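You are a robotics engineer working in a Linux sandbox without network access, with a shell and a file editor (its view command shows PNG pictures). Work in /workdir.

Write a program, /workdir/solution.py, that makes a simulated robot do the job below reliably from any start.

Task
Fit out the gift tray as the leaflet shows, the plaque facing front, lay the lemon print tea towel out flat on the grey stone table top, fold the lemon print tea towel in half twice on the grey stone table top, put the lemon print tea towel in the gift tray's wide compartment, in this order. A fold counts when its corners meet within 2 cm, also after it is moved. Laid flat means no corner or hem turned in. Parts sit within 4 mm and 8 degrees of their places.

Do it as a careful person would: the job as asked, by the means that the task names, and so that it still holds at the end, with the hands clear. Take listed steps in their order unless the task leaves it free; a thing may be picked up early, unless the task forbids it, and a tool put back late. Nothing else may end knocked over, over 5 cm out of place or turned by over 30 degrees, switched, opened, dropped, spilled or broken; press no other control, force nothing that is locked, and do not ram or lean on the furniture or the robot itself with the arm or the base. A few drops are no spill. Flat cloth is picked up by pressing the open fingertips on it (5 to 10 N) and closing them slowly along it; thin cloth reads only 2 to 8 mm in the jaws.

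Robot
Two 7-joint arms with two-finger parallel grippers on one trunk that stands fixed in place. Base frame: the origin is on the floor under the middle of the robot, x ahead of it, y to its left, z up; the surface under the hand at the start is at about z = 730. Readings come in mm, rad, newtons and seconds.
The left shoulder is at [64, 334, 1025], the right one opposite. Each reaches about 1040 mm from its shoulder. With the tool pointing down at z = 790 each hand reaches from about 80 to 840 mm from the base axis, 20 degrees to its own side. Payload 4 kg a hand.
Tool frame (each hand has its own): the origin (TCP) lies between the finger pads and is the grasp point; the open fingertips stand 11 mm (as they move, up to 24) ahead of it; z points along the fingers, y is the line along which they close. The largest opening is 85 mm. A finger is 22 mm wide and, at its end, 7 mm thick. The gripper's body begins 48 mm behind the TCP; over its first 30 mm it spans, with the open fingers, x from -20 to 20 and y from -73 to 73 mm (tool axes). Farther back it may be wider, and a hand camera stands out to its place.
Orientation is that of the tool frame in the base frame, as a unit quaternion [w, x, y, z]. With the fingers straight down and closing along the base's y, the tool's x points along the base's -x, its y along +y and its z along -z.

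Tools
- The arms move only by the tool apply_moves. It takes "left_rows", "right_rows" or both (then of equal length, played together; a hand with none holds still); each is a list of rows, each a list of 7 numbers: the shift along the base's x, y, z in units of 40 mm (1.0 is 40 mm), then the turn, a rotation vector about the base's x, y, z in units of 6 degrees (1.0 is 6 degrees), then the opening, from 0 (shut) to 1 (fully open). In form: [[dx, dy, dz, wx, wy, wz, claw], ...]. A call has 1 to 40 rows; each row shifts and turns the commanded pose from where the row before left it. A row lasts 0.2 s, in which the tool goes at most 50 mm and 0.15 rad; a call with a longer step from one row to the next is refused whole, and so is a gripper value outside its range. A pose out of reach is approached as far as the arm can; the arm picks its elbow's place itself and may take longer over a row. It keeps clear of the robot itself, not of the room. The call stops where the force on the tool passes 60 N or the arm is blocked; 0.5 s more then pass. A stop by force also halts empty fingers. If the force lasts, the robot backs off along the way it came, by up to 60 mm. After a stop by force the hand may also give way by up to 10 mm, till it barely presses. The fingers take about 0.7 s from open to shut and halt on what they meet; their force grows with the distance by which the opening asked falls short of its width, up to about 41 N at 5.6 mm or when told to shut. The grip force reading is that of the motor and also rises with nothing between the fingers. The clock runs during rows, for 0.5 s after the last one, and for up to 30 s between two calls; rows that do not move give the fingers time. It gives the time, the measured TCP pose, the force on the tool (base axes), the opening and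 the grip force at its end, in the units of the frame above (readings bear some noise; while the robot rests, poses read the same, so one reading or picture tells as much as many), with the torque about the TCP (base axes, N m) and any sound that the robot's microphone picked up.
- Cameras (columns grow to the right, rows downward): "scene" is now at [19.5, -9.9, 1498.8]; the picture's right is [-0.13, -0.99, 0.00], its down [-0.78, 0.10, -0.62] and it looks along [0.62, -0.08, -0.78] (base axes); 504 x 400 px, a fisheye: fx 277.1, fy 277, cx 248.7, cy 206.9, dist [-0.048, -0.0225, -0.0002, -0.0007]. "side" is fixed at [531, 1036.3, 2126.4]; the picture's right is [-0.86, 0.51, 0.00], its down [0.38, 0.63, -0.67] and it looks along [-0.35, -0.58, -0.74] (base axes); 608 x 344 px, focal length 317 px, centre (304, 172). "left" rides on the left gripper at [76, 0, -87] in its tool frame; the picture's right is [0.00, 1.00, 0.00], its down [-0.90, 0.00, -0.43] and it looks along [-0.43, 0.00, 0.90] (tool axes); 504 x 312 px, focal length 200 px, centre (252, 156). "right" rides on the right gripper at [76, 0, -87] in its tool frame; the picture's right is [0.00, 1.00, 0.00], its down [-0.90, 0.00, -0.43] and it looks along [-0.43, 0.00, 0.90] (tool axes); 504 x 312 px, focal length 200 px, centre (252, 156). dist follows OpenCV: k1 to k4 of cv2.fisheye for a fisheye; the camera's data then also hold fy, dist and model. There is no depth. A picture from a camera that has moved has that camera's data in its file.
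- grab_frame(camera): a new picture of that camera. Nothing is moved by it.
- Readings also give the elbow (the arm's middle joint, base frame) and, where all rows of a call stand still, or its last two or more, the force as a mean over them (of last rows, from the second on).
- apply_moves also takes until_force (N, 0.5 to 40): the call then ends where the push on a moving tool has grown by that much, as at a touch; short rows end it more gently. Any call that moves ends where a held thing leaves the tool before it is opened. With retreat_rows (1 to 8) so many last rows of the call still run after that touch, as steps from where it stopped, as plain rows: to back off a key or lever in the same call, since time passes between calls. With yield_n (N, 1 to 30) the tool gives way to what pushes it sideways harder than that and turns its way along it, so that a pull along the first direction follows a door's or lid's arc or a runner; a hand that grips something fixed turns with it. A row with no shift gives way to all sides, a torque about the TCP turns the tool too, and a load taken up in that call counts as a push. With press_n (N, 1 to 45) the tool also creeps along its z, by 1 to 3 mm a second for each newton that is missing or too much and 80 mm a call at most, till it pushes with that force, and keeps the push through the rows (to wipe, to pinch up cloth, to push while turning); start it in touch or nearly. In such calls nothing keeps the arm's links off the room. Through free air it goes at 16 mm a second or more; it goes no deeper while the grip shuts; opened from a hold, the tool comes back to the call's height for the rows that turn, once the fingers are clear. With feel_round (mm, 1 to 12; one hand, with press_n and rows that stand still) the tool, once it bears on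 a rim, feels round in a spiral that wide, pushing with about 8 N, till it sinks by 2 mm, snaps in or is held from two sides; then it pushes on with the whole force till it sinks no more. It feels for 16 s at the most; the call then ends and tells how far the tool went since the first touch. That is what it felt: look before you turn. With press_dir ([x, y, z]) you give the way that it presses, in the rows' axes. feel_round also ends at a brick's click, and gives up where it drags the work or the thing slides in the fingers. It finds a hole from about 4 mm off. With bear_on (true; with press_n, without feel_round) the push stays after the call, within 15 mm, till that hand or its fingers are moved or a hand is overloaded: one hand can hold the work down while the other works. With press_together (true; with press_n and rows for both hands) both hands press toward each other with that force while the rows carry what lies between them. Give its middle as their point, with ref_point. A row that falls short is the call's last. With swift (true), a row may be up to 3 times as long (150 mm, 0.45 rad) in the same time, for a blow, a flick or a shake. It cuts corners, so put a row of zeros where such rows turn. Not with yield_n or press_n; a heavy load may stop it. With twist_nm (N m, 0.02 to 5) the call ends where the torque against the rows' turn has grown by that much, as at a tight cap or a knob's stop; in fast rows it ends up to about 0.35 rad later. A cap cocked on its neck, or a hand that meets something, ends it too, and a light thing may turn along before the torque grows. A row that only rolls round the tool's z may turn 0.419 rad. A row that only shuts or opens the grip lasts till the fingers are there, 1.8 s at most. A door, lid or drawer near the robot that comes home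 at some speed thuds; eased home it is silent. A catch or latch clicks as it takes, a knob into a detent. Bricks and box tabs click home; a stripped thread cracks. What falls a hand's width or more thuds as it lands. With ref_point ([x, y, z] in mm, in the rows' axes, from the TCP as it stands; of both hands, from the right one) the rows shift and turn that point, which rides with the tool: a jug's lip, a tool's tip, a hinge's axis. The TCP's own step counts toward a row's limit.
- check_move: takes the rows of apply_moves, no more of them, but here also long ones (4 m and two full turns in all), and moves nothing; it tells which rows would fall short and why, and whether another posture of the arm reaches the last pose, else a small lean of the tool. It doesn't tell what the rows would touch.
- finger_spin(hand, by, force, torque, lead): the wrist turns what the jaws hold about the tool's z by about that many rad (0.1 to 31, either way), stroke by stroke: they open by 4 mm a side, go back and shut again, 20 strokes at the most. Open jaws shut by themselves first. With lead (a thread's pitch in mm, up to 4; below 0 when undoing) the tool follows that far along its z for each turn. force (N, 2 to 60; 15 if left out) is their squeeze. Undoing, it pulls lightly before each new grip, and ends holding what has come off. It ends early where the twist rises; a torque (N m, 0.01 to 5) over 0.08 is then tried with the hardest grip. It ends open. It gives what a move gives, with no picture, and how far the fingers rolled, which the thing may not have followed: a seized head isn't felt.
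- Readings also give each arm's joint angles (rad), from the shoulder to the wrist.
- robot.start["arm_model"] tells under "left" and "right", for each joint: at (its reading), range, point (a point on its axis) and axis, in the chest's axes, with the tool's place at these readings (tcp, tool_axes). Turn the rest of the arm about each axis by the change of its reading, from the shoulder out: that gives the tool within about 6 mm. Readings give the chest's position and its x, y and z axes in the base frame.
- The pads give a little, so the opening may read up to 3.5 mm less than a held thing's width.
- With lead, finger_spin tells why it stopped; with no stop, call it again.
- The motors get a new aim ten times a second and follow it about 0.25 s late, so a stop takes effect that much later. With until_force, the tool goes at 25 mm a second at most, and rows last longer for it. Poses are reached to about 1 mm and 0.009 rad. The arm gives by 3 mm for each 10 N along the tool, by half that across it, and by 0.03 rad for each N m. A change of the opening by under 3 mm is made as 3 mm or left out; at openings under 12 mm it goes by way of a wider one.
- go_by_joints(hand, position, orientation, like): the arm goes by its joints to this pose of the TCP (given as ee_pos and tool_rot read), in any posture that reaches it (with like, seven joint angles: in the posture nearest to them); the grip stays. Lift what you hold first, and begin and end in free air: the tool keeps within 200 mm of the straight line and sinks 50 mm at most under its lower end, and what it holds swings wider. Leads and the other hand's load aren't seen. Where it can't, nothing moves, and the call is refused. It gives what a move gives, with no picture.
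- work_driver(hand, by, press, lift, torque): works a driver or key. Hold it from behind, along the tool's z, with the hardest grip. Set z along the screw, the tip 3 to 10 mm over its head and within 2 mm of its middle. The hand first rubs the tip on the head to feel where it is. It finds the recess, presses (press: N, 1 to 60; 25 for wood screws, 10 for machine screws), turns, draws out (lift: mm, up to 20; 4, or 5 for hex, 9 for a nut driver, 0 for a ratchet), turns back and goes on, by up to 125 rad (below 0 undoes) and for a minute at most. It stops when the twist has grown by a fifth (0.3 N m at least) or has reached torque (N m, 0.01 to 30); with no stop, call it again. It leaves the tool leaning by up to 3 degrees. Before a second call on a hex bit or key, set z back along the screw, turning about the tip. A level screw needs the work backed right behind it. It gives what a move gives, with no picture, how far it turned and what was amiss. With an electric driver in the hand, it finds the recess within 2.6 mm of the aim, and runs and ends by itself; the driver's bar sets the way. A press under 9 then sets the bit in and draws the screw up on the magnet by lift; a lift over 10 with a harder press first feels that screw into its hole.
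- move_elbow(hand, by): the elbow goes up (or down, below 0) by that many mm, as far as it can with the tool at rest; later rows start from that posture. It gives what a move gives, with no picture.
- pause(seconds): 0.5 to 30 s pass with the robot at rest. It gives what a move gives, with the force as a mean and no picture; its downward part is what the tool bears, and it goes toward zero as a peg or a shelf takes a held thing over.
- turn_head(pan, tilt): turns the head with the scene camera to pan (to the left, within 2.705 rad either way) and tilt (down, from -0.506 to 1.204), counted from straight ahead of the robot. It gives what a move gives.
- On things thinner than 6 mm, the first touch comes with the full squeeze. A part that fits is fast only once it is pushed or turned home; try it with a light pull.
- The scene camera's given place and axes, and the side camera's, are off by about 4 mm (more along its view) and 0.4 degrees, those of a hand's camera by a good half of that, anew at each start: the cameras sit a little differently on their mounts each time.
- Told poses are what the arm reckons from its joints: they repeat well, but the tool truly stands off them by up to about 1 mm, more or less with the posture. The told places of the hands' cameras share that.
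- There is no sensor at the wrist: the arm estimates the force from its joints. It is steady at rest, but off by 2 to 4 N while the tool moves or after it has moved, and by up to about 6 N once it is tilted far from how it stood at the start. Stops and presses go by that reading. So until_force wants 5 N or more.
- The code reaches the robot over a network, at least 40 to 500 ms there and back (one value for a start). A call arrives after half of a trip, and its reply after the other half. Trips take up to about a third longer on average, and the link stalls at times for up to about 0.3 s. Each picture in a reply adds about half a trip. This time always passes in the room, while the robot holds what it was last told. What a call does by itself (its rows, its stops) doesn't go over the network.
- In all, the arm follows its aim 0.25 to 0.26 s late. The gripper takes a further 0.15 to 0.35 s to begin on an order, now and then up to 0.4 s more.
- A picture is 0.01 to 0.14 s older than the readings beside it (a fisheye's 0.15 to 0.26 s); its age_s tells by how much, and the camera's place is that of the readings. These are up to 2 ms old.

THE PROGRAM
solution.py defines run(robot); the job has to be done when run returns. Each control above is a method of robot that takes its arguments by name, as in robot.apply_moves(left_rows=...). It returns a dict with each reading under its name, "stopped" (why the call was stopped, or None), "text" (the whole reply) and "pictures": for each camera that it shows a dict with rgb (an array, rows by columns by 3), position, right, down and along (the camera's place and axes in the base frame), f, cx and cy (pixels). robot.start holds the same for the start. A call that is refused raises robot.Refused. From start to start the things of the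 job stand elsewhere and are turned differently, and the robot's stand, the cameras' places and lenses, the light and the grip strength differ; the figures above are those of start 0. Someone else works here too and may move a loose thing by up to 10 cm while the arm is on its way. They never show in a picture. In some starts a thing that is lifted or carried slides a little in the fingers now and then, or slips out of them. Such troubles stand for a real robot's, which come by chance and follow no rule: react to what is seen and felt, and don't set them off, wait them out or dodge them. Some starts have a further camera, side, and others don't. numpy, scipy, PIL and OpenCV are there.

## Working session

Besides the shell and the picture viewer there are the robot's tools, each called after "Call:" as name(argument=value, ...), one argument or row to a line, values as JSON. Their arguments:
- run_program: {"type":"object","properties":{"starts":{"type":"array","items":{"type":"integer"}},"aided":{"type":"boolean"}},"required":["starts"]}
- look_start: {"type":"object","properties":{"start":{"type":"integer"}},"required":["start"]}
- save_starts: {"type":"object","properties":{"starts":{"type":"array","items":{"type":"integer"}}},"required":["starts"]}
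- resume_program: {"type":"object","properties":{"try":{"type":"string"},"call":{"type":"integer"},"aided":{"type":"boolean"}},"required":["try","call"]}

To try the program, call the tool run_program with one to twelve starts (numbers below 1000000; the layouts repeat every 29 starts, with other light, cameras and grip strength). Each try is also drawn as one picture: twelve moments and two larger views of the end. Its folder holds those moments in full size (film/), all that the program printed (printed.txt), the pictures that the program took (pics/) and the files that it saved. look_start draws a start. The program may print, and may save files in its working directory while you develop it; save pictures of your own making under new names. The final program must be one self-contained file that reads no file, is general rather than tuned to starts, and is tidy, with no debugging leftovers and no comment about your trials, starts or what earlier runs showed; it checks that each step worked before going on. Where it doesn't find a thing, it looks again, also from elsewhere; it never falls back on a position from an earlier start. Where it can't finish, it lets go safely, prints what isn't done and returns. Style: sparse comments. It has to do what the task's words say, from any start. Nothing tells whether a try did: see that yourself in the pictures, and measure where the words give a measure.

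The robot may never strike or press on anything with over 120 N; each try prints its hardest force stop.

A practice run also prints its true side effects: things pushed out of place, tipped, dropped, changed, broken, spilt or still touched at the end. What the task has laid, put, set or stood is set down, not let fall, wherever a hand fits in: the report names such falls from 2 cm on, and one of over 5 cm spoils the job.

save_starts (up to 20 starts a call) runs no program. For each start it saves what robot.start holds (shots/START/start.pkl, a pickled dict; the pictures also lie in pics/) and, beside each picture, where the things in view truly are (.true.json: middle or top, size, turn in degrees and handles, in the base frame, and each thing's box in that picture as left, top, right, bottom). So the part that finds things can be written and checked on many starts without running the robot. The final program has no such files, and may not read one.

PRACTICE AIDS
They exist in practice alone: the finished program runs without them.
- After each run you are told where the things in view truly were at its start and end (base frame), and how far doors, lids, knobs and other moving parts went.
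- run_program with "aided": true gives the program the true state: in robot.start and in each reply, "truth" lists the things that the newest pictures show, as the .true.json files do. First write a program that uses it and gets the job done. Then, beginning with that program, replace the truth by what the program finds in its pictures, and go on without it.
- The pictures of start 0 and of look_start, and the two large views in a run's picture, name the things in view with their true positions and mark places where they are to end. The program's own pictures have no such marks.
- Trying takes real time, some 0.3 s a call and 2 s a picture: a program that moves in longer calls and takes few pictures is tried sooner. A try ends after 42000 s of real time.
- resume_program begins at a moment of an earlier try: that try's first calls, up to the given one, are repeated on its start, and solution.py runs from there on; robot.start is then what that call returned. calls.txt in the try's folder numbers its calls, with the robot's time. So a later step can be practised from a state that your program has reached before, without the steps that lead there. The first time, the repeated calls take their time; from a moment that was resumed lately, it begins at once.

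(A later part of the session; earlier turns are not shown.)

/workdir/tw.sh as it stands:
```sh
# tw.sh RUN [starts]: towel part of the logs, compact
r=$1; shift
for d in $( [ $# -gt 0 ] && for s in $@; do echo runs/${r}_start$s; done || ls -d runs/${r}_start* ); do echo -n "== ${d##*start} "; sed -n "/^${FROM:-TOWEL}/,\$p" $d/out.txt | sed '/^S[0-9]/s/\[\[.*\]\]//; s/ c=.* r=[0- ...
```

Call:
run_program(
  starts=[217,218,219,220,221,222,223,224,225,226,227,228],
  aided=true,
)

```text
start 217: the program ran to its end; ended at 986 s after 465 calls; force stops 0; side effects: none; picture: runs/084_start217/film.png
truly, at the start (base frame, mm): wooden gift tray middle [392.0, -631.0, 748.0], turned -84.0 degrees; tray divider middle [407.0, 76.0, 761.0], turned -90.0 degrees; blue gift cup middle [317.0, 131.0, 764.0], turned 87.0 degrees; yellow gift cup middle [409.0, 191.0, 764.0], turned -90.0 degrees; green gift cup middle [321.0, 202.0, 764.0], turned -133.0 degrees; citrus candle middle [491.0, 168.0, 764.0], turned -178.0 degrees; gift plaque middle [528.0, 164.0, 768.0], turned -90.0 degrees; lemon print tea towel middle [369.0, -204.0, 746.0], its own corners [[459.0, -195.0, 731.0], [339.0, -86.0, 731.0], [324.0, -335.0, 731.0], [481.0, -212.0, 741.0]], 30% lying open; grey stone table top top [603.0, -227.0, 730.0], turned 90.0 degrees; gift tray's wide compartment top [387.0, -585.0, 736.0], turned -84.0 degrees; cup board middle [406.0, 136.0, 740.0], turned -90.0 degrees
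truly, at the end (base frame, mm): wooden gift tray middle [398.0, -631.0, 748.0], turned -83.0 degrees; tray divider middle [405.0, -685.0, 759.0], turned -83.0 degrees; blue gift cup middle [312.0, -743.0, 764.0], turned 127.0 degrees; yellow gift cup middle [371.0, -736.0, 764.0], turned -112.0 degrees; green gift cup middle [428.0, -729.0, 764.0], turned -169.0 degrees; citrus candle middle [486.0, -721.0, 765.0], turned 157.0 degrees; gift plaque middle [526.0, -716.0, 768.0], turned -83.0 degrees; lemon print tea towel middle [392.0, -587.0, 741.0], its own corners [[285.0, -521.0, 743.0], [282.0, -514.0, 742.0], [281.0, -515.0, 737.0], [279.0, -523.0, 737.0]], 25% lying open; grey stone table top top [603.0, -227.0, 730.0], turned 90.0 degrees; gift tray's wide compartment top [392.0, -585.0, 736.0], turned -83.0 degrees; folded blue t-shirt middle [593.0, 597.0, 781.0], turned -90.0 degrees; terracotta tile middle [399.0, 608.0, 734.0], turned -90.0 degrees; folded blue t-shirt middle [594.0, 592.0, 761.0], turned -89.0 degrees; folded blue t-shirt middle [592.0, 599.0, 740.0], turned -92.0 degrees

start 218: the program ran to its end; ended at 1704 s after 724 calls; force stops 0; side effects: none; picture: runs/084_start218/film.png
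truly, at the start (base frame, mm): wooden gift tray middle [382.0, -733.0, 748.0], turned -105.0 degrees; tray divider middle [414.0, -79.0, 761.0], turned -111.0 degrees; blue gift cup middle [430.0, -28.0, 764.0], turned 26.0 degrees; yellow gift cup middle [345.0, 147.0, 749.0], turned 163.0 degrees; green gift cup middle [454.0, 111.0, 749.0], turned -25.0 degrees; citrus candle middle [366.0, 4.0, 764.0], turned 101.0 degrees; gift plaque middle [560.0, -40.0, 768.0], turned -111.0 degrees; lemon print tea towel middle [326.0, -336.0, 747.0], its own corners [[409.0, -349.0, 731.0], [319.0, -222.0, 731.0], [219.0, -442.0, 731.0], [429.0, -414.0, 732.0]], 31% lying open; grey stone table top top [605.0, -354.0, 730.0], turned 85.0 degrees; gift tray's wide compartment top [394.0, -689.0, 736.0], turned -105.0 degrees; cup board middle [436.0, -22.0, 740.0], turned -111.0 degrees
truly, at the end (base frame, mm): wooden gift tray middle [385.0, -733.0, 748.0], turned -104.0 degrees; tray divider middle [372.0, -786.0, 759.0], turned -104.0 degrees; blue gift cup middle [265.0, -807.0, 764.0], turned -24.0 degrees; yellow gift cup middle [322.0, -821.0, 764.0], turned 42.0 degrees; green gift cup middle [378.0, -835.0, 764.0], turned -76.0 degrees; citrus candle middle [435.0, -848.0, 765.0], turned 173.0 degrees; gift plaque middle [473.0, -858.0, 768.0], turned -104.0 degrees; lemon print tea towel middle [400.0, -686.0, 740.0], its own corners [[314.0, -586.0, 740.0], [318.0, -597.0, 742.0], [311.0, -595.0, 737.0], [313.0, -585.0, 738.0]], 26% lying open; grey stone table top top [605.0, -354.0, 730.0], turned 85.0 degrees; gift tray's wide compartment top [396.0, -688.0, 736.0], turned -104.0 degrees; terracotta tile middle [470.0, 495.0, 734.0], turned -95.0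 degrees; folded blue t-shirt middle [663.0, 468.0, 781.0], turned -95.0 degrees; folded blue t-shirt middle [663.0, 463.0, 761.0], turned -94.0 degrees; folded blue t-shirt middle [662.0, 470.0, 740.0], turned -96.0 degrees; gift tray leaflet middle [760.0, -667.0, 863.0], turned -92.0 degrees

start 219: the program ran to its end; ended at 913 s after 429 calls; force stops 0; side effects: none; picture: runs/084_start219/film.png
truly, at the start (base frame, mm): wooden gift tray middle [490.0, -655.0, 748.0], turned 171.0 degrees; tray divider middle [445.0, 59.0, 761.0], turned -68.0 degrees; blue gift cup middle [357.0, 106.0, 764.0], turned -150.0 degrees; yellow gift cup middle [405.0, 167.0, 764.0], turned -68.0 degrees; green gift cup middle [283.0, 98.0, 764.0], turned 67.0 degrees; citrus candle middle [457.0, 124.0, 764.0], turned 81.0 degrees; gift plaque middle [525.0, 186.0, 768.0], turned -68.0 degrees; lemon print tea towel middle [367.0, -204.0, 749.0], its own corners [[450.0, -182.0, 731.0], [314.0, -101.0, 731.0], [336.0, -347.0, 731.0], [504.0, -203.0, 731.0]], 29% lying open; grey stone table top top [608.0, -237.0, 730.0], turned 90.0 degrees; gift tray's wide compartment top [536.0, -663.0, 736.0], turned 171.0 degrees; gift tray leaflet middle [834.0, -484.0, 863.0], turned -83.0 degrees; cup board middle [423.0, 115.0, 740.0], turned -68.0 degrees
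truly, at the end (base frame, mm): wooden gift tray middle [493.0, -642.0, 748.0], turned 169.0 degrees; tray divider middle [439.0, -630.0, 759.0], turned 168.0 degrees; blue gift cup middle [413.0, -526.0, 764.0], turned 79.0 degrees; yellow gift cup middle [401.0, -582.0, 764.0], turned 152.0 degrees; green gift cup middle [390.0, -639.0, 764.0], turned -91.0 degrees; citrus candle middle [379.0, -696.0, 765.0], turned -16.0 degrees; gift plaque middle [371.0, -732.0, 768.0], turned 169.0 degrees; lemon print tea towel middle [538.0, -653.0, 743.0], its own corners [[626.0, -570.0, 741.0], [633.0, -571.0, 739.0], [631.0, -569.0, 738.0], [630.0, -558.0, 737.0]], 25% lying open; grey stone table top top [608.0, -237.0, 730.0], turned 90.0 degrees; gift tray's wide compartment top [538.0, -651.0, 736.0], turned 169.0 degrees; folded blue t-shirt middle [590.0, 587.0, 781.0], turned -90.0 degrees; terracotta tile middle [396.0, 596.0, 734.0], turned -90.0 degrees; folded blue t-shirt middle [591.0, 582.0, 761.0], turned -89.0 degrees; folded blue t-shirt middle [589.0, 589.0, 740.0], turned -91.0 degrees

start 220: the program ran to its end; ended at 1917 s after 762 calls; force stops 0; side effects: none; picture: runs/084_start220/film.png
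truly, at the start (base frame, mm): wooden gift tray middle [403.0, -695.0, 748.0], turned -88.0 degrees; tray divider middle [386.0, 2.0, 761.0], turned -93.0 degrees; blue gift cup middle [359.0, 67.0, 764.0], turned 114.0 degrees; yellow gift cup middle [334.0, 200.0, 749.0], turned -18.0 degrees; green gift cup middle [258.0, 79.0, 764.0], turned 76.0 degrees; citrus candle middle [448.0, 63.0, 764.0], turned -93.0 degrees; gift plaque middle [513.0, 83.0, 768.0], turned -93.0 degrees; lemon print tea towel middle [352.0, -285.0, 748.0], its own corners [[444.0, -286.0, 731.0], [328.0, -178.0, 731.0], [285.0, -407.0, 731.0], [468.0, -342.0, 732.0]], 30% lying open; grey stone table top top [588.0, -281.0, 730.0], turned 88.0 degrees; gift tray's wide compartment top [401.0, -649.0, 736.0], turned -88.0 degrees; gift tray leaflet middle [739.0, -540.0, 863.0], turned -98.0 degrees; cup board middle [390.0, 62.0, 740.0], turned -93.0 degrees
truly, at the end (base frame, mm): wooden gift tray middle [403.0, -695.0, 748.0], turned -87.0 degrees; tray divider middle [405.0, -750.0, 759.0], turned -87.0 degrees; blue gift cup middle [309.0, -800.0, 764.0], turned -171.0 degrees; yellow gift cup middle [368.0, -798.0, 764.0], turned 150.0 degrees; green gift cup middle [426.0, -795.0, 764.0], turned 124.0 degrees; citrus candle middle [484.0, -793.0, 765.0], turned -127.0 degrees; gift plaque middle [523.0, -791.0, 768.0], turned -87.0 degrees; lemon print tea towel middle [363.0, 165.0, 749.0], its own corners [[424.0, 57.0, 731.0], [350.0, 83.0, 760.0], [423.0, 168.0, 759.0], [481.0, 143.0, 731.0]], 20% lying open; grey stone table top top [588.0, -281.0, 730.0], turned 88.0 degrees; gift tray's wide compartment top [401.0, -649.0, 736.0], turned -87.0 degrees; folded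 blue t-shirt middle [609.0, 544.0, 781.0], turned -92.0 degrees; folded blue t-shirt middle [609.0, 539.0, 761.0], turned -91.0 degrees; folded blue t-shirt middle [608.0, 545.0, 740.0], turned -94.0 degrees; terracotta tile middle [415.0, 561.0, 734.0], turned -92.0 degrees

start 221: the program ran to its end; ended at 1966 s after 817 calls; force stops 0; side effects: none; picture: runs/084_start221/film.png
truly, at the start (base frame, mm): wooden gift tray middle [535.0, -527.0, 748.0], turned -82.0 degrees; tray divider middle [396.0, 158.0, 761.0], turned -86.0 degrees; blue gift cup middle [256.0, 333.0, 749.0], turned 1.0 degrees; yellow gift cup middle [417.0, 300.0, 764.0], turned -97.0 degrees; green gift cup middle [444.0, 220.0, 764.0], turned 2.0 degrees; citrus candle middle [503.0, 349.0, 749.0], turned -158.0 degrees; gift plaque middle [512.0, 254.0, 768.0], turned -86.0 degrees; lemon print tea towel middle [386.0, -83.0, 747.0], its own corners [[467.0, -66.0, 731.0], [354.0, 28.0, 731.0], [348.0, -219.0, 731.0], [483.0, -92.0, 734.0]], 30% lying open; grey stone table top top [624.0, -113.0, 730.0], turned 94.0 degrees; gift tray's wide compartment top [529.0, -481.0, 736.0], turned -82.0 degrees; cup board middle [392.0, 218.0, 740.0], turned -86.0 degrees; gift tray leaflet middle [832.0, -382.0, 863.0], turned -95.0 degrees
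truly, at the end (base frame, mm): wooden gift tray middle [535.0, -527.0, 748.0], turned -82.0 degrees; tray divider middle [542.0, -581.0, 759.0], turned -82.0 degrees; blue gift cup middle [451.0, -640.0, 764.0], turned 137.0 degrees; yellow gift cup middle [509.0, -632.0, 764.0], turned 151.0 degrees; green gift cup middle [566.0, -624.0, 764.0], turned -35.0 degrees; citrus candle middle [625.0, -616.0, 765.0], turned -138.0 degrees; gift plaque middle [664.0, -610.0, 768.0], turned -82.0 degrees; lemon print tea towel middle [583.0, -59.0, 734.0], its own corners [[748.0, -168.0, 746.0], [731.0, 106.0, 735.0], [425.0, 121.0, 732.0], [440.0, -148.0, 737.0]], 63% lying open; grey stone table top top [624.0, -113.0, 730.0], turned 94.0 degrees; gift tray's wide compartment top [529.0, -481.0, 736.0], turned -82.0 degrees

start 222: the program ran to its end; ended at 2066 s after 777 calls; force stops 0; side effects: none; picture: runs/084_start222/film.png
truly, at the start (base frame, mm): wooden gift tray middle [503.0, -769.0, 748.0], turned -95.0 degrees; tray divider middle [405.0, -76.0, 761.0], turned -74.0 degrees; blue gift cup middle [370.0, -41.0, 764.0], turned 3.0 degrees; yellow gift cup middle [462.0, 2.0, 764.0], turned 25.0 degrees; green gift cup middle [306.0, 82.0, 749.0], turned -153.0 degrees; citrus candle middle [432.0, 54.0, 764.0], turned 99.0 degrees; gift plaque middle [497.0, 42.0, 768.0], turned -74.0 degrees; lemon print tea towel middle [387.0, -381.0, 753.0], its own corners [[470.0, -363.0, 731.0], [350.0, -267.0, 731.0], [325.0, -510.0, 731.0], [491.0, -410.0, 731.0]], 26% lying open; grey stone table top top [641.0, -360.0, 730.0], turned 96.0 degrees; gift tray's wide compartment top [507.0, -723.0, 736.0], turned -95.0 degrees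; cup board middle [388.0, -19.0, 740.0], turned -74.0 degrees
truly, at the end (base frame, mm): wooden gift tray middle [502.0, -769.0, 748.0], turned -95.0 degrees; tray divider middle [497.0, -824.0, 759.0], turned 85.0 degrees; blue gift cup middle [396.0, -861.0, 764.0], turned -32.0 degrees; yellow gift cup middle [454.0, -866.0, 764.0], turned -25.0 degrees; green gift cup middle [512.0, -872.0, 764.0], turned 11.0 degrees; citrus candle middle [568.0, -876.0, 765.0], turned 100.0 degrees; gift plaque middle [609.0, -880.0, 768.0], turned -95.0 degrees; lemon print tea towel middle [390.0, -3.0, 735.0], its own corners [[265.0, 8.0, 739.0], [264.0, 13.0, 731.0], [261.0, 36.0, 731.0], [275.0, 37.0, 731.0]], 26% lying open; grey stone table top top [641.0, -360.0, 730.0], turned 96.0 degrees; gift tray's wide compartment top [506.0, -723.0, 736.0], turned -95.0 degrees; folded blue t-shirt middle [537.0, 458.0, 781.0], turned -84.0 degrees; folded blue t-shirt middle [538.0, 453.0, 761.0], turned -82.0 degrees; folded blue t-shirt middle [536.0, 459.0, 740.0], turned -85.0 degrees; terracotta tile middle [343.0, 447.0, 734.0], turned -84.0 degrees

start 223: the program ran to its end; ended at 2043 s after 809 calls; force stops 0; side effects: none; picture: runs/084_start223/film.png
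truly, at the start (base frame, mm): wooden gift tray middle [378.0, -712.0, 748.0], turned -88.0 degrees; tray divider middle [456.0, -32.0, 761.0], turned -74.0 degrees; blue gift cup middle [388.0, 15.0, 764.0], turned -74.0 degrees; yellow gift cup middle [383.0, 84.0, 764.0], turned 66.0 degrees; green gift cup middle [317.0, -9.0, 764.0], turned 95.0 degrees; citrus candle middle [499.0, 118.0, 764.0], turned -174.0 degrees; gift plaque middle [548.0, 87.0, 768.0], turned -74.0 degrees; lemon print tea towel middle [346.0, -298.0, 746.0], its own corners [[427.0, -288.0, 731.0], [316.0, -179.0, 731.0], [286.0, -429.0, 731.0], [464.0, -319.0, 735.0]], 32% lying open; grey stone table top top [597.0, -312.0, 730.0], turned 88.0 degrees; gift tray's wide compartment top [376.0, -666.0, 736.0], turned -88.0 degrees; cup board middle [439.0, 25.0, 740.0], turned -74.0 degrees
truly, at the end (base frame, mm): wooden gift tray middle [378.0, -712.0, 748.0], turned -88.0 degrees; tray divider middle [380.0, -768.0, 759.0], turned -88.0 degrees; blue gift cup middle [284.0, -818.0, 764.0], turned -42.0 degrees; yellow gift cup middle [342.0, -815.0, 764.0], turned 173.0 degrees; green gift cup middle [400.0, -813.0, 764.0], turned 68.0 degrees; citrus candle middle [458.0, -810.0, 765.0], turned 173.0 degrees; gift plaque middle [498.0, -809.0, 768.0], turned -87.0 degrees; lemon print tea towel middle [440.0, 69.0, 731.0], its own corners [[582.0, -168.0, 731.0], [598.0, 272.0, 745.0], [298.0, 302.0, 736.0], [291.0, -135.0, 731.0]], 99% lying open; grey stone table top top [597.0, -312.0, 730.0], turned 88.0 degrees; gift tray's wide compartment top [376.0, -667.0, 736.0], turned -88.0 degrees; folded blue t-shirt middle [608.0, 512.0, 781.0], turned -92.0 degrees; folded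 blue t-shirt middle [609.0, 507.0, 761.0], turned -90.0 degrees; folded blue t-shirt middle [607.0, 514.0, 740.0], turned -93.0 degrees; terracotta tile middle [414.0, 528.0, 734.0], turned -92.0 degrees

start 224: the program ran to its end; ended at 1189 s after 547 calls; force stops 0; side effects: none; picture: runs/084_start224/film.png
truly, at the start (base frame, mm): wooden gift tray middle [433.0, -463.0, 748.0], turned -12.0 degrees; tray divider middle [409.0, 219.0, 761.0], turned -95.0 degrees; blue gift cup middle [331.0, 294.0, 764.0], turned -149.0 degrees; yellow gift cup middle [421.0, 333.0, 764.0], turned -95.0 degrees; green gift cup middle [292.0, 419.0, 749.0], turned -179.0 degrees; citrus candle middle [457.0, 272.0, 764.0], turned -174.0 degrees; gift plaque middle [537.0, 296.0, 768.0], turned -95.0 degrees; lemon print tea towel middle [382.0, -77.0, 746.0], its own corners [[462.0, -63.0, 731.0], [337.0, 30.0, 731.0], [333.0, -209.0, 731.0], [502.0, -123.0, 731.0]], 32% lying open; grey stone table top top [610.0, -61.0, 730.0], turned 88.0 degrees; gift tray's wide compartment top [388.0, -454.0, 736.0], turned -12.0 degrees; cup board middle [413.0, 278.0, 740.0], turned -95.0 degrees
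truly, at the end (base frame, mm): wooden gift tray middle [435.0, -461.0, 748.0], turned -16.0 degrees; tray divider middle [487.0, -477.0, 759.0], turned -16.0 degrees; blue gift cup middle [506.0, -583.0, 764.0], turned -38.0 degrees; yellow gift cup middle [522.0, -527.0, 764.0], turned -122.0 degrees; green gift cup middle [537.0, -471.0, 764.0], turned -174.0 degrees; citrus candle middle [553.0, -416.0, 765.0], turned 177.0 degrees; gift plaque middle [564.0, -377.0, 768.0], turned -16.0 degrees; lemon print tea towel middle [394.0, -445.0, 741.0], its own corners [[295.0, -530.0, 737.0], [291.0, -527.0, 738.0], [290.0, -521.0, 743.0], [298.0, -529.0, 745.0]], 26% lying open; grey stone table top top [610.0, -61.0, 730.0], turned 88.0 degrees; gift tray's wide compartment top [391.0, -449.0, 736.0], turned -16.0 degrees; terracotta tile middle [428.0, 779.0, 734.0], turned -92.0 degrees; folded blue t-shirt middle [622.0, 764.0, 781.0], turned -92.0 degrees; folded blue t-shirt middle [623.0, 759.0, 761.0], turned -91.0 degrees; cup board middle [417.0, 279.0, 740.0], turned -95.0 degrees

start 225: the program ran to its end; ended at 1328 s after 503 calls; force stops 0; side effects: none; picture: runs/084_start225/film.png
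truly, at the start (base frame, mm): wooden gift tray middle [379.0, -824.0, 748.0], turned -98.0 degrees; tray divider middle [404.0, -121.0, 761.0], turned -94.0 degrees; blue gift cup middle [356.0, -53.0, 764.0], turned -94.0 degrees; yellow gift cup middle [295.0, -66.0, 764.0], turned 179.0 degrees; green gift cup middle [375.0, 18.0, 764.0], turned 149.0 degrees; citrus candle middle [478.0, -40.0, 764.0], turned 104.0 degrees; gift plaque middle [531.0, -41.0, 768.0], turned -94.0 degrees; lemon print tea towel middle [369.0, -438.0, 748.0], its own corners [[456.0, -414.0, 731.0], [336.0, -317.0, 731.0], [320.0, -567.0, 731.0], [479.0, -455.0, 731.0]], 30% lying open; grey stone table top top [593.0, -425.0, 730.0], turned 85.0 degrees; gift tray's wide compartment top [385.0, -778.0, 736.0], turned -98.0 degrees; folded blue t-shirt middle [651.0, 397.0, 781.0], turned -95.0 degrees; folded blue t-shirt middle [651.0, 392.0, 761.0], turned -94.0 degrees; terracotta tile middle [458.0, 423.0, 734.0], turned -95.0 degrees; folded blue t-shirt middle [650.0, 398.0, 740.0], turned -96.0 degrees
truly, at the end (base frame, mm): wooden gift tray middle [379.0, -823.0, 748.0], turned -98.0 degrees; tray divider middle [371.0, -877.0, 759.0], turned -98.0 degrees; blue gift cup middle [267.0, -910.0, 764.0], turned -69.0 degrees; yellow gift cup middle [325.0, -918.0, 764.0], turned -139.0 degrees; green gift cup middle [383.0, -926.0, 764.0], turned 118.0 degrees; citrus candle middle [441.0, -933.0, 765.0], turned 38.0 degrees; gift plaque middle [480.0, -939.0, 768.0], turned -98.0 degrees; lemon print tea towel middle [383.0, -752.0, 742.0], its own corners [[298.0, -669.0, 766.0], [307.0, -682.0, 766.0], [288.0, -667.0, 737.0], [295.0, -668.0, 764.0]], 25% lying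 open; grey stone table top top [593.0, -425.0, 730.0], turned 85.0 degrees; gift tray's wide compartment top [385.0, -778.0, 736.0], turned -98.0 degrees; terracotta tile middle [458.0, 423.0, 734.0], turned -95.0 degrees; folded blue t-shirt middle [651.0, 397.0, 781.0], turned -95.0 degrees; folded blue t-shirt middle [651.0, 392.0, 761.0], turned -94.0 degrees; folded blue t-shirt middle [650.0, 398.0, 740.0], turned -96.0 degrees

start 226: the program ran to its end; ended at 2002 s after 829 calls; force stops 0; side effects: none; picture: runs/084_start226/film.png
truly, at the start (base frame, mm): wooden gift tray middle [583.0, -475.0, 748.0], turned -81.0 degrees; tray divider middle [402.0, 209.0, 761.0], turned -90.0 degrees; blue gift cup middle [350.0, 274.0, 764.0], turned -90.0 degrees; yellow gift cup middle [434.0, 337.0, 764.0], turned 115.0 degrees; green gift cup middle [273.0, 337.0, 764.0], turned -67.0 degrees; citrus candle middle [290.0, 257.0, 764.0], turned 101.0 degrees; gift plaque middle [524.0, 297.0, 768.0], turned -90.0 degrees; lemon print tea towel middle [499.0, -72.0, 747.0], its own corners [[572.0, -42.0, 731.0], [434.0, 22.0, 731.0], [466.0, -215.0, 731.0], [638.0, -32.0, 731.0]], 34% lying open; grey stone table top top [640.0, -45.0, 730.0], turned 95.0 degrees; gift tray's wide compartment top [576.0, -429.0, 736.0], turned -81.0 degrees; cup board middle [402.0, 269.0, 740.0], turned -90.0 degrees
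truly, at the end (base frame, mm): wooden gift tray middle [583.0, -475.0, 748.0], turned -81.0 degrees; tray divider middle [591.0, -529.0, 759.0], turned -81.0 degrees; blue gift cup middle [501.0, -590.0, 764.0], turned 98.0 degrees; yellow gift cup middle [559.0, -581.0, 764.0], turned 34.0 degrees; green gift cup middle [616.0, -572.0, 764.0], turned 33.0 degrees; citrus candle middle [674.0, -563.0, 765.0], turned 5.0 degrees; gift plaque middle [713.0, -556.0, 768.0], turned -81.0 degrees; lemon print tea towel middle [447.0, 9.0, 733.0], its own corners [[410.0, -178.0, 731.0], [360.0, -155.0, 731.0], [304.0, 155.0, 731.0], [317.0, 115.0, 740.0]], 53% lying open; grey stone table top top [640.0, -45.0, 730.0], turned 95.0 degrees; gift tray's wide compartment top [575.0, -429.0, 736.0], turned -81.0 degrees

start 227: the program ran to its end; ended at 2550 s after 969 calls; force stops 0; side effects: none; picture: runs/084_start227/film.png
truly, at the start (base frame, mm): wooden gift tray middle [415.0, -796.0, 748.0], turned -90.0 degrees; tray divider middle [389.0, -108.0, 761.0], turned -86.0 degrees; blue gift cup middle [447.0, 84.0, 749.0], turned 145.0 degrees; yellow gift cup middle [363.0, 83.0, 749.0], turned -161.0 degrees; green gift cup middle [290.0, 22.0, 764.0], turned -33.0 degrees; citrus candle middle [248.0, -54.0, 764.0], turned 1.0 degrees; gift plaque middle [505.0, -12.0, 768.0], turned -86.0 degrees; lemon print tea towel middle [344.0, -372.0, 747.0], its own corners [[426.0, -361.0, 731.0], [324.0, -251.0, 731.0], [281.0, -489.0, 731.0], [473.0, -464.0, 731.0]], 31% lying open; grey stone table top top [619.0, -378.0, 730.0], turned 94.0 degrees; gift tray's wide compartment top [415.0, -750.0, 736.0], turned -90.0 degrees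; cup board middle [385.0, -49.0, 740.0], turned -86.0 degrees; gift tray leaflet middle [815.0, -593.0, 863.0], turned -90.0 degrees
truly, at the end (base frame, mm): wooden gift tray middle [416.0, -796.0, 748.0], turned -89.0 degrees; tray divider middle [418.0, -850.0, 759.0], turned -89.0 degrees; blue gift cup middle [320.0, -898.0, 764.0], turned -46.0 degrees; yellow gift cup middle [378.0, -897.0, 764.0], turned 84.0 degrees; green gift cup middle [436.0, -896.0, 764.0], turned 14.0 degrees; citrus candle middle [495.0, -895.0, 765.0], turned -147.0 degrees; gift plaque middle [534.0, -895.0, 768.0], turned -89.0 degrees; lemon print tea towel middle [391.0, -756.0, 754.0], its own corners [[301.0, -748.0, 747.0], [286.0, -734.0, 737.0], [316.0, -670.0, 742.0], [311.0, -679.0, 756.0]], 24% lying open; grey stone table top top [619.0, -378.0, 730.0], turned 94.0 degrees; gift tray's wide compartment top [416.0, -750.0, 736.0], turned -89.0 degrees; folded blue t-shirt middle [546.0, 444.0, 781.0], turned -86.0 degrees; folded blue t-shirt middle [547.0, 439.0, 761.0], turned -85.0 degrees; terracotta tile middle [352.0, 439.0, 734.0], turned -86.0 degrees; folded blue t-shirt middle [545.0, 445.0, 740.0], turned -87.0 degrees

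start 228: the program ran to its end; ended at 1994 s after 786 calls; force stops 0; side effects: none; picture: runs/084_start228/film.png
truly, at the start (base frame, mm): wooden gift tray middle [530.0, -739.0, 748.0], turned -81.0 degrees; tray divider middle [390.0, -92.0, 761.0], turned -76.0 degrees; blue gift cup middle [367.0, -37.0, 764.0], turned 100.0 degrees; yellow gift cup middle [355.0, 87.0, 749.0], turned 173.0 degrees; green gift cup middle [260.0, -42.0, 764.0], turned 141.0 degrees; citrus candle middle [431.0, -15.0, 764.0], turned -76.0 degrees; gift plaque middle [487.0, 23.0, 768.0], turned -76.0 degrees; lemon print tea towel middle [369.0, -321.0, 747.0], its own corners [[455.0, -302.0, 731.0], [334.0, -204.0, 731.0], [301.0, -451.0, 731.0], [530.0, -398.0, 731.0]], 35% lying open; grey stone table top top [644.0, -335.0, 730.0], turned 97.0 degrees; gift tray's wide compartment top [523.0, -693.0, 736.0], turned -81.0 degrees; cup board middle [376.0, -34.0, 740.0], turned -76.0 degrees
truly, at the end (base frame, mm): wooden gift tray middle [531.0, -735.0, 748.0], turned -80.0 degrees; tray divider middle [540.0, -789.0, 759.0], turned -80.0 degrees; blue gift cup middle [451.0, -851.0, 764.0], turned 79.0 degrees; yellow gift cup middle [509.0, -841.0, 764.0], turned -132.0 degrees; green gift cup middle [566.0, -831.0, 764.0], turned 86.0 degrees; citrus candle middle [622.0, -821.0, 765.0], turned 129.0 degrees; gift plaque middle [663.0, -813.0, 768.0], turned -80.0 degrees; lemon print tea towel middle [499.0, 10.0, 735.0], its own corners [[388.0, -229.0, 740.0], [366.0, 218.0, 731.0], [545.0, 186.0, 739.0], [574.0, -169.0, 731.0]], 70% lying open; grey stone table top top [644.0, -335.0, 730.0], turned 97.0 degrees; gift tray's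 wide compartment top [523.0, -689.0, 736.0], turned -80.0 degrees; folded blue t-shirt middle [534.0, 482.0, 781.0], turned -83.0 degrees; folded blue t-shirt middle [536.0, 478.0, 761.0], turned -82.0 degrees; folded blue t-shirt middle [533.0, 484.0, 740.0], turned -85.0 degrees; terracotta tile middle [340.0, 470.0, 734.0], turned -83.0 degrees
```

```bash
cd /workdir && ./tw.sh 084 217 218 219 220 221 222
```

```text
== 217  slid board seen [-7.2,3.9,0.3] 420 0 F 3 |S1 0.30 n=0 0.3| f0 145 90|S2 0.43 n=1 0.42| f0 291 90|S3 0.64 n=1 0.63| f55 329 0|S4 0.76 n=4 [239,441,227,451] [2,5,4,1] 0.75| smooth 83 213|S5 0.97 n=4 [265,442,303,448] [3,1,2,0] 0.95| smooth 46 270|S6 1.01 n=4 [310,435,303,448] [2,3,2,2] 0.98| curl0 2.2 true [0,1,1] c=308| curl3 2.5 true [0,3,1] c=312| curl1 2.9 true [2,-1,1] c=315| curl2 3.1 true [1,-1,1] c=319|S7 1.00 n=4 [309,435,303,449] [2,3,1,2] 0.98| shear 2|S8 0.52 n=2 0.51|FOLD1 [227,316,228,315] 0.98 [0,3] [0,-1] gap [6,8] c=345| traced c=357 [[-98,-167,36],[-109,-165,35],[-125,142,2],[-121,137,1]] [[46,-132,7],[-99,-134,8]] 4.9 3.6|S9l a=0.49 n=1 0.51 85.1 3.2| unroll c=368 [[-99,99,55],[-107,98,51],[-118,150,2],[-116,148,1]] [[79,100,9],[-94,99,12]] 5.9 2.9| unroll c=371 [[-101,98,55],[-107,98,51],[-121,152,2],[-118,149,1]] [[77,149,51],[-95,99,11]] 37.6 2.9|S10 0.26 n=1 0.26|FOLD2 [229,157,227,162] 0.99 [8,14] gap 13 c=381| slid tray seen [1,0,0] 226 -6 F 5 |S11 0.26 n=1 0.27|FOLD2 [226,159,227,164] 0.99 [8,14] gap 12 c=406| traced c=420 11 [[-101,73,27],[-105,77,28],[-105,75,25],[-108,70,20]] [[-83,55,11],[85,62,6]] 4.9 3.6| has_all True 4.3 c=422|TRAY 1.00 [226,141,201,166] [6,6] gap 11 [[-125,-95,13],[-132,-97,12],[-131,-99,7],[-123,-102,7]] 41 c=435|STOWED| slid tray seen [1,-0.2,-0.1] 211 7 F 6 | slid board seen [-8.9,5.9,0.4] 421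 0 F 5 |DONE|END gap 11 [[-123,-99,13],[-130,-101,12],[-129,-102,7],[-122,-105,7]]|
== 218  slid board seen [2.5,0.9,-0.2] 423 16 F 2 |S1 0.31 n=0 0.31| loosen|S2 0.36 n=1 0.35| f0 248 -90|S3 0.45 n=1 0.45| f0 343 -180|S4 0.68 n=2 0.68| f54 265 90|S5 0.89 n=4 [305,410,301,388] [1,2,1,4] 0.88| smooth 58 380|S6 0.99 n=4 [306,440,304,446] [1,1,0,4] 0.99| curl2 6.0 true [2,-5,1] c=317| curl1 3.7 true [7,2,1] c=320| curl3 2.1 true [3,4,2] c=323| curl0 4.5 true [2,1,7] c=330|S7 0.99 n=4 [306,440,303,447] [2,1,0,2] 0.99| shear -15|S8 0.50 n=2 0.5|FOLD1 [203,316,228,322] 0.96 [3,0] [11,-1] gap [11,14] c=355|X f2 the corners of the fold do not meet|S9 0.50 n=2 0.5| f54 286 -90|S10 0.42 n=3 0.43| f56 227 90|S11 0.39 n=1 0.39| loosen|S12 0.40 n=1 0.41| f0 340 0|S13 0.45 n=1 0.45| f0 254 90|S14 0.64 n=0 0.64| f54 303 -90|S15 0.67 n=3 0.67| smooth 81 205|S16 0.84 n=4 [372,300,419,233] [8,6,3,4] hem=0.98 0.83| smooth 76 227|S17 0.89 n=4 [373,300,433,295] [3,6,1,3] 0.87| smooth 74 399|S18 0.99 n=4 [418,307,440,306] [2,2,2,0] 0.98| f55 413 -180|S19 0.75 n=3 0.76| smooth 77 211|S20 0.95 n=3 0.95| smooth 35 291|S21 0.97 n=4 [309,439,294,431] [2,2,5,2] 0.97| curl2 5.2 true [3,4,12] c=563| curl1 9.4 true [14,-2,1] c=567| curl3 3.3 true [3,7,4] c=571| curl0 3.6 true [1,0,3] c=579|S22 0.97 n=4 [312,440,294,429] [2,2,5,1] 0.97| shear -11|S23 0.51 n=2 0.51|FOLD1 [224,320,226,317] 0.99 [-1,4] [0,-3] gap [10,12] c=604| traced c=617 [[-125,-153,27],[-124,-150,24],[-118,150,1],[-123,155,7]] [[43,-130,8],[-99,-131,9]] 4.1 3.1|S24l a=0.49 n=1 0.5 85.3 3.1| unroll c=628 [[-115,122,38],[-115,121,37],[-113,159,1],[-117,165,8]] [[74,105,5],[-89,122,11]] 3.7 3.1| unroll c=631 [[-115,122,38],[-114,121,37],[-112,159,1],[-115,165,7]] [[75,150,52],[-89,122,11]] 37.7 3.1|S25 0.26 n=1 0.26|FOLD2 [227,159,224,156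] 0.98 [3,7] gap 10 c=642| slid tray seen [0.9,-0.6,0.6] 326 14 F 3 |S26 0.26 n=1 0.27|FOLD2 [227,158,226,158] 0.99 [3,4] gap 10 c=667| traced c=681 13 [[-108,71,25],[-104,66,22],[-111,64,14],[-110,70,23]] [[-81,54,9],[84,62,7]] 4.8 6.8| has_all True 4.8 c=683|TRAY 1.00 [226,149,202,165] [10,7] gap 13 [[-126,-101,10],[-116,-94,12],[-117,-102,7],[-126,-103,8]] 41 c=696|STOWED| slid tray seen [0.6,0.4,0.5] 322 -13 F 3 | slid board seen [2.3,1.3,-0.2] 417 -16 F 2 |DONE|END gap 14 [[-125,-104,10],[-116,-98,12],[-116,-105,7],[-126,-106,8]]|
== 219  slid board seen [0.5,-0.4,-0.4] 409 -21 F 3 |S1 0.29 n=0 0.29| f0 211 90|S2 0.60 n=1 0.6| f54 252 -90|S3 0.83 n=4 [297,358,304,377] [2,4,3,4] 0.83| smooth 87 357|S4 0.99 n=4 [301,432,303,440] [1,4,3,4] 0.98| curl1 5.6 true [3,-3,1] c=261| curl2 8.0 true [5,1,1] c=265| curl0 3.1 true [0,3,1] c=268| curl3 10.2 true [7,-2,3] c=274| crimp -> [-6,-1,1]| curl3 6.1 true [5,2,1] c=285|S5 1.00 n=4 [299,437,301,442] [1,3,2,4] 1.0| shear 1|S6 0.51 n=2 0.51|FOLD1 [226,319,225,310] 0.98 [-3,0] [-1,-3] gap [6,7] c=312| traced c=324 [[-120,-153,26],[-117,-154,28],[-119,148,2],[-114,147,1]] [[48,-131,6],[-96,-130,8]] 3.4 2.3|S7l a=0.50 n=1 0.5 85.1 2.3| unroll c=335 [[-107,113,39],[-104,113,41],[-112,147,1],[-108,152,1]] [[83,99,9],[-82,113,10]] 2.7 2.3| unroll c=338 [[-109,112,39],[-104,113,41],[-112,147,1],[-108,152,1]] [[82,147,51],[-82,112,10]] 38.0 2.3|S8 0.26 n=1 0.26|FOLD2 [230,159,225,157] 0.98 [6,8] gap 7 c=346| slid tray seen [0.8,0.5,-0.5] 236 99 F 3 |S9 0.26 n=1 0.27|FOLD2 [229,160,224,156] 0.99 [6,6] gap 6 c=369| traced c=384 17 [[-102,61,23],[-104,65,25],[-106,62,21],[-114,64,12]] [[-76,50,12],[87,61,6]] 4.6 5.3| has_all True 4.6 c=386|TRAY 1.00 [227,141,198,163] [10,13] gap 14 [[-118,-97,12],[-124,-98,9],[-123,-100,8],[-119,-110,7]]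 43 c=399|STOWED| slid tray seen [0.8,0,0.2] 234 -97 F 4 | slid board seen [-0.2,1.2,0.4] 406 21 F 2 |DONE|END gap 13 [[-117,-96,11],[-124,-96,9],[-122,-98,8],[-118,-109,7]]|
== 220  slid board seen [-5.9,1.6,-0.3] 434 1 F 3 |S1 0.20 n=0 0.3| f0 176 -90|S2 0.20 n=0 0.42| loosen| PD the towel slips out of the fingers|S3 0.25 n=0 0.43| f0 240 -90| PD a thing slips out of the fingers|S4 0.10 n=0 0.18| loosen|S5 0.11 n=0 0.2| f0 248 90| PD the fingers get no hold on the towel|S6 0.19 n=1 0.22| f0 235 90| PD the towel slips out of the fingers|S7 0.16 n=0 0.32| loosen|S8 0.15 n=2 0.25| f0 266 90| PD the fingers get no hold on the towel|S9 0.16 n=0 0.27| loosen| PD the towel slips out of the fingers|S10 0.14 n=0 0.26| loosen|S11 0.10 n=0 0.23| f0 106 -90|S12 0.21 n=1 0.37| f0 159 -90| PD the fingers get no hold on the towel|S13 0.41 n=2 0.36| f0 295 90| PD the towel slips out of the fingers|S14 0.37 n=3 0.43| f0 327 0| PD the fingers get no hold on the towel|S15 0.17 n=0 0.42| loosen|S16 0.11 n=0 0.44| loosen|S17 0.42 n=0 0.43| f0 337 0| PD the towel slips out of the fingers|S18 0.39 n=1 0.52| f0 247 -90| PD a thing slips out of the fingers|S19 0.06 n=1 0.32| loosen| PD the towel slips out of the fingers|S20 0.14 n=0 0.35| f0 188 -90|S21 0.19 n=0 0.43| f0 277 -90| PD the towel slips out of the fingers|S22 0.14 n=0 0.3| loosen|S23 0.32 n=0 0.48| f0 200 90|S24 0.17 n=0 0.47| loosen|S25 0.18 n=0 0.28| f0 185 90|S26 0.08 n=0 0.56| loosen|S27 0.13 n=0 0.36| f0 180 90|S28 0.13 n=0 0.38| loosen|S29 0.07 n=0 0.2|FAILED Late()|
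== 221  slid board seen [1,1.3,-0.1] 436 0 F 7 |S1 0.30 n=1 0.3| f0 189 90|S2 0.54 n=1 0.54| f0 299 90|S3 0.61 n=1 0.58| f0 231 90|S4 0.59 n=1 0.57| f0 280 90| PD a thing slips out of the fingers|S5 0.65 n=2 0.64| loosen|S6 0.42 n=1 0.4| f0 356 0|S7 0.56 n=2 0.54| f0 335 0|S8 0.44 n=0 0.43| f72 381 -180|S9 0.33 n=1 0.33| loosen|S10 0.40 n=0 0.39| f0 279 90|S11 0.51 n=1 0.51| f0 271 90|S12 0.59 n=2 0.58| f0 380 0|S13 0.89 n=2 0.86| f55 415 -180|S14 0.77 n=4 [232,455,215,443] [5,3,5,8] 0.76| smooth 90 218|S15 0.98 n=4 [269,452,289,443] [6,1,6,5] 0.96| smooth 40 286|S16 0.99 n=4 [311,449,289,434] [4,2,6,3] 0.98| curl1 21.4 true [27,-6,22] c=515| crimp -> [5,-1,1]| curl1 12.7 true [13,5,1] c=526| curl2 4.4 true [3,0,1] c=529| curl0 4.7 true [3,2,7] c=535| curl3 2.4 true [2,5,1] c=542|S17 1.01 n=4 [309,441,296,444] [5,2,4,5] 1.0| shear -17|S18 0.52 n=2 0.52|FOLD1 [230,321,227,321] 0.99 [3,8] [1,1] gap [8,15] c=567| traced c=579 [[-119,-158,25],[-115,-160,25],[-109,145,1],[-111,152,3]] [[48,-135,5],[-98,-139,8]] 4.1 3.2|S19l a=0.50 n=1 0.5 85.3 3.2| unroll c=590 [[-102,109,38],[-98,108,42],[-104,152,1],[-105,157,3]] [[92,93,6],[-81,107,13]] 2.3 2.9| unroll c=593 [[-102,109,38],[-98,108,42],[-104,153,1],[-104,157,3]] [[95,137,55],[-81,108,13]] 38.3 2.9|S20 0.26 n=1 0.27|FOLD2 [234,162,221,164] 0.97 [17,4] gap 16 c=601|S21 0.26 n=1 0.27|FOLD2 [231,161,223,163] 0.97 [15,4] gap 15 c=610| traced c=624 60 [[-109,95,27],[-108,78,40],[-153,89,1],[-102,97,31]] [[-75,57,10],[89,65,9]] 4.1 2.0| has_all False 4.1 c=626|S22 0.26 n=1 0.26|FOLD2 [233,156,238,159] 0.91 [4,31] gap 45 c=634|X stow the corners of the fold do not meet|TAKE OUT|TRAY 0.00 [107,19,92,19] [99,99] gap 45 [[-664,-52,3],[-655,-55,13],[-669,-90,1],[-665,-45,1]] 45 c=637|S23 0.26 n=1 0.26| f0 209 90| PD the fingers get no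 hold on the towel|S24 0.26 n=0 0.27| loosen|S25 0.27 n=0 0.26| f0 271 90|S26 0.34 n=1 0.33| f0 280 90|S27 0.55 n=1 0.55| f79 267 -90|S28 0.48 n=2 0.47| f0 273 90|S29 0.81 n=1 0.81| f105 287 -90|S30 0.67 n=3 0.65| smooth 136 298|S31 0.65 n=2 0.64| smooth 139 297|S32 0.65 n=4 [339,247,305,254] [0,8,3,3] hem=0.94 0.64| smooth 140 298|S33 0.65 n=3 0.63|FAILED Late()|
== 222  slid board seen [0.6,-3.1,0.4] 442 -10 F 3 |S1 0.29 n=0 0.26| f0 204 90|UNWIND right 1.6 257 [-1.6,-0.6,-2.3,1.9,-0.6,0.9,-0.3] [0.1,0.2,-0,1.5,0,1.4,-0]|S2 0.46 n=0 0.45| f0 216 -90|S3 0.42 n=1 0.42| f0 231 90|S4 0.57 n=2 0.57| f55 266 -90|S5 0.84 n=4 [306,375,306,377] [4,4,3,5] 0.85| smooth 70 357|S6 1.01 n=4 [309,443,306,448] [4,3,4,4] 0.99| curl2 4.9 true [5,2,1] c=349| curl1 3.9 true [6,-2,3] c=353| curl3 12.6 true [9,-1,14] c=356| crimp -> [-4,1,7]| curl3 17.4 true [16,0,7] c=367|S7 1.01 n=4 [297,438,309,445] [5,4,3,4] 1.0| FLIP| f0 418 0|S8 0.80 n=2 0.8| f56 415 -180|UNWIND right 1.2 399 [1.9,0.2,1.2,1.8,-0,1,-0.5] [0.1,0.2,-0,1.5,-0,1.4,0]|S9 0.75 n=3 0.74| f54 203 -90|S10 0.86 n=4 [294,375,303,405] [8,4,4,4] hem=0.98 0.85| smooth 69 365|S11 1.00 n=4 [306,447,306,437] [5,1,3,5] 0.98| curl1 2.0 true [2,3,1] c=447| curl2 2.3 true [1,0,1] c=451| curl0 3.1 true [3,0,1] c=458| curl3 3.8 true [3,5,1] c=462|S12 1.00 n=4 [306,449,306,436] [6,3,3,4] 0.98| shear -19|S13 0.52 n=2 0.51|FOLD1 [225,322,225,315] 0.98 [0,3] [0,-1] gap [6,6] c=490| traced c=502 [[-125,-153,26],[-125,-154,25],[-122,149,1],[-124,151,1]] [[44,-135,6],[-98,-135,9]] 3.5 2.8|S14l a=0.49 n=1 0.5 85.2 2.8| unroll c=513 [[-118,108,37],[-118,106,39],[-114,160,1],[-114,159,3]] [[81,103,5],[-91,108,15]] 2.5 2.8| unroll c=516 [[-118,108,37],[-118,106,39],[-114,160,1],[-113,160,2]] [[80,149,50],[-91,108,15]] 38.5 2.8|S15 0.26 n=1 0.26|FOLD2 [233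,164,219,160] 0.95 [18,1] gap 15 c=524|X stow the corners of the fold do not meet|S16 0.26 n=1 0.26| f0 194 -90|S17 0.32 n=2 0.31| f65 214 -90|S18 0.23 n=2 0.23| loosen|S19 0.24 n=0 0.24| f0 240 90|S20 0.32 n=0 0.31| f0 280 -90|S21 0.47 n=1 0.46| f0 304 90|S22 0.67 n=2 0.67| f53 271 -90|S23 0.85 n=4 [307,382,305,369] [4,2,7,7] 0.84| smooth 73 358|S24 1.01 n=4 [312,449,303,449] [4,2,6,5] 0.99| curl0 2.3 true [2,4,1] c=679| curl3 13.9 true [12,-2,12] c=682| crimp -> [-3,-1,3]| curl3 12.9 true [11,-4,3] c=695| curl1 13.6 true [7,1,16] c=699| crimp -> [-4,-3,1]| curl1 9.4 true [9,-4,1] c=710| curl2 1.4 true [0,0,1] c=714|S25 1.01 n=4 [302,440,305,446] [4,4,6,2] 1.0| shear 1|S26 0.51 n=2 0.5|FOLD1 [215,314,230,322] 0.97 [-4,4] [1,-3] gap [10,18] c=740| traced c=752 [[-122,-158,16],[-117,-146,28],[-123,158,1],[-106,149,1]] [[46,-133,7],[-86,-136,8]] 4.5 3.5|S27l a=0.48 n=1 0.49 85.2 3.2| unroll c=763 [[-115,102,35],[-115,126,30],[-118,164,12],[-103,160,1]] [[73,101,6],[-86,114,13]] 2.5 4.0| unroll c=766 [[-104,95,33],[-111,130,31],[-112,172,5],[-103,167,1]] [[74,148,50],[-86,115,14]] 38.0 2.5|S28 0.27 n=1 0.26|FOLD2 [236,165,225,161] 0.95 [31,-1] gap 32 c=774|X stow the corners of the fold do not meet|S29 0.26 n=1 0.26|FAILED Late()|
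```

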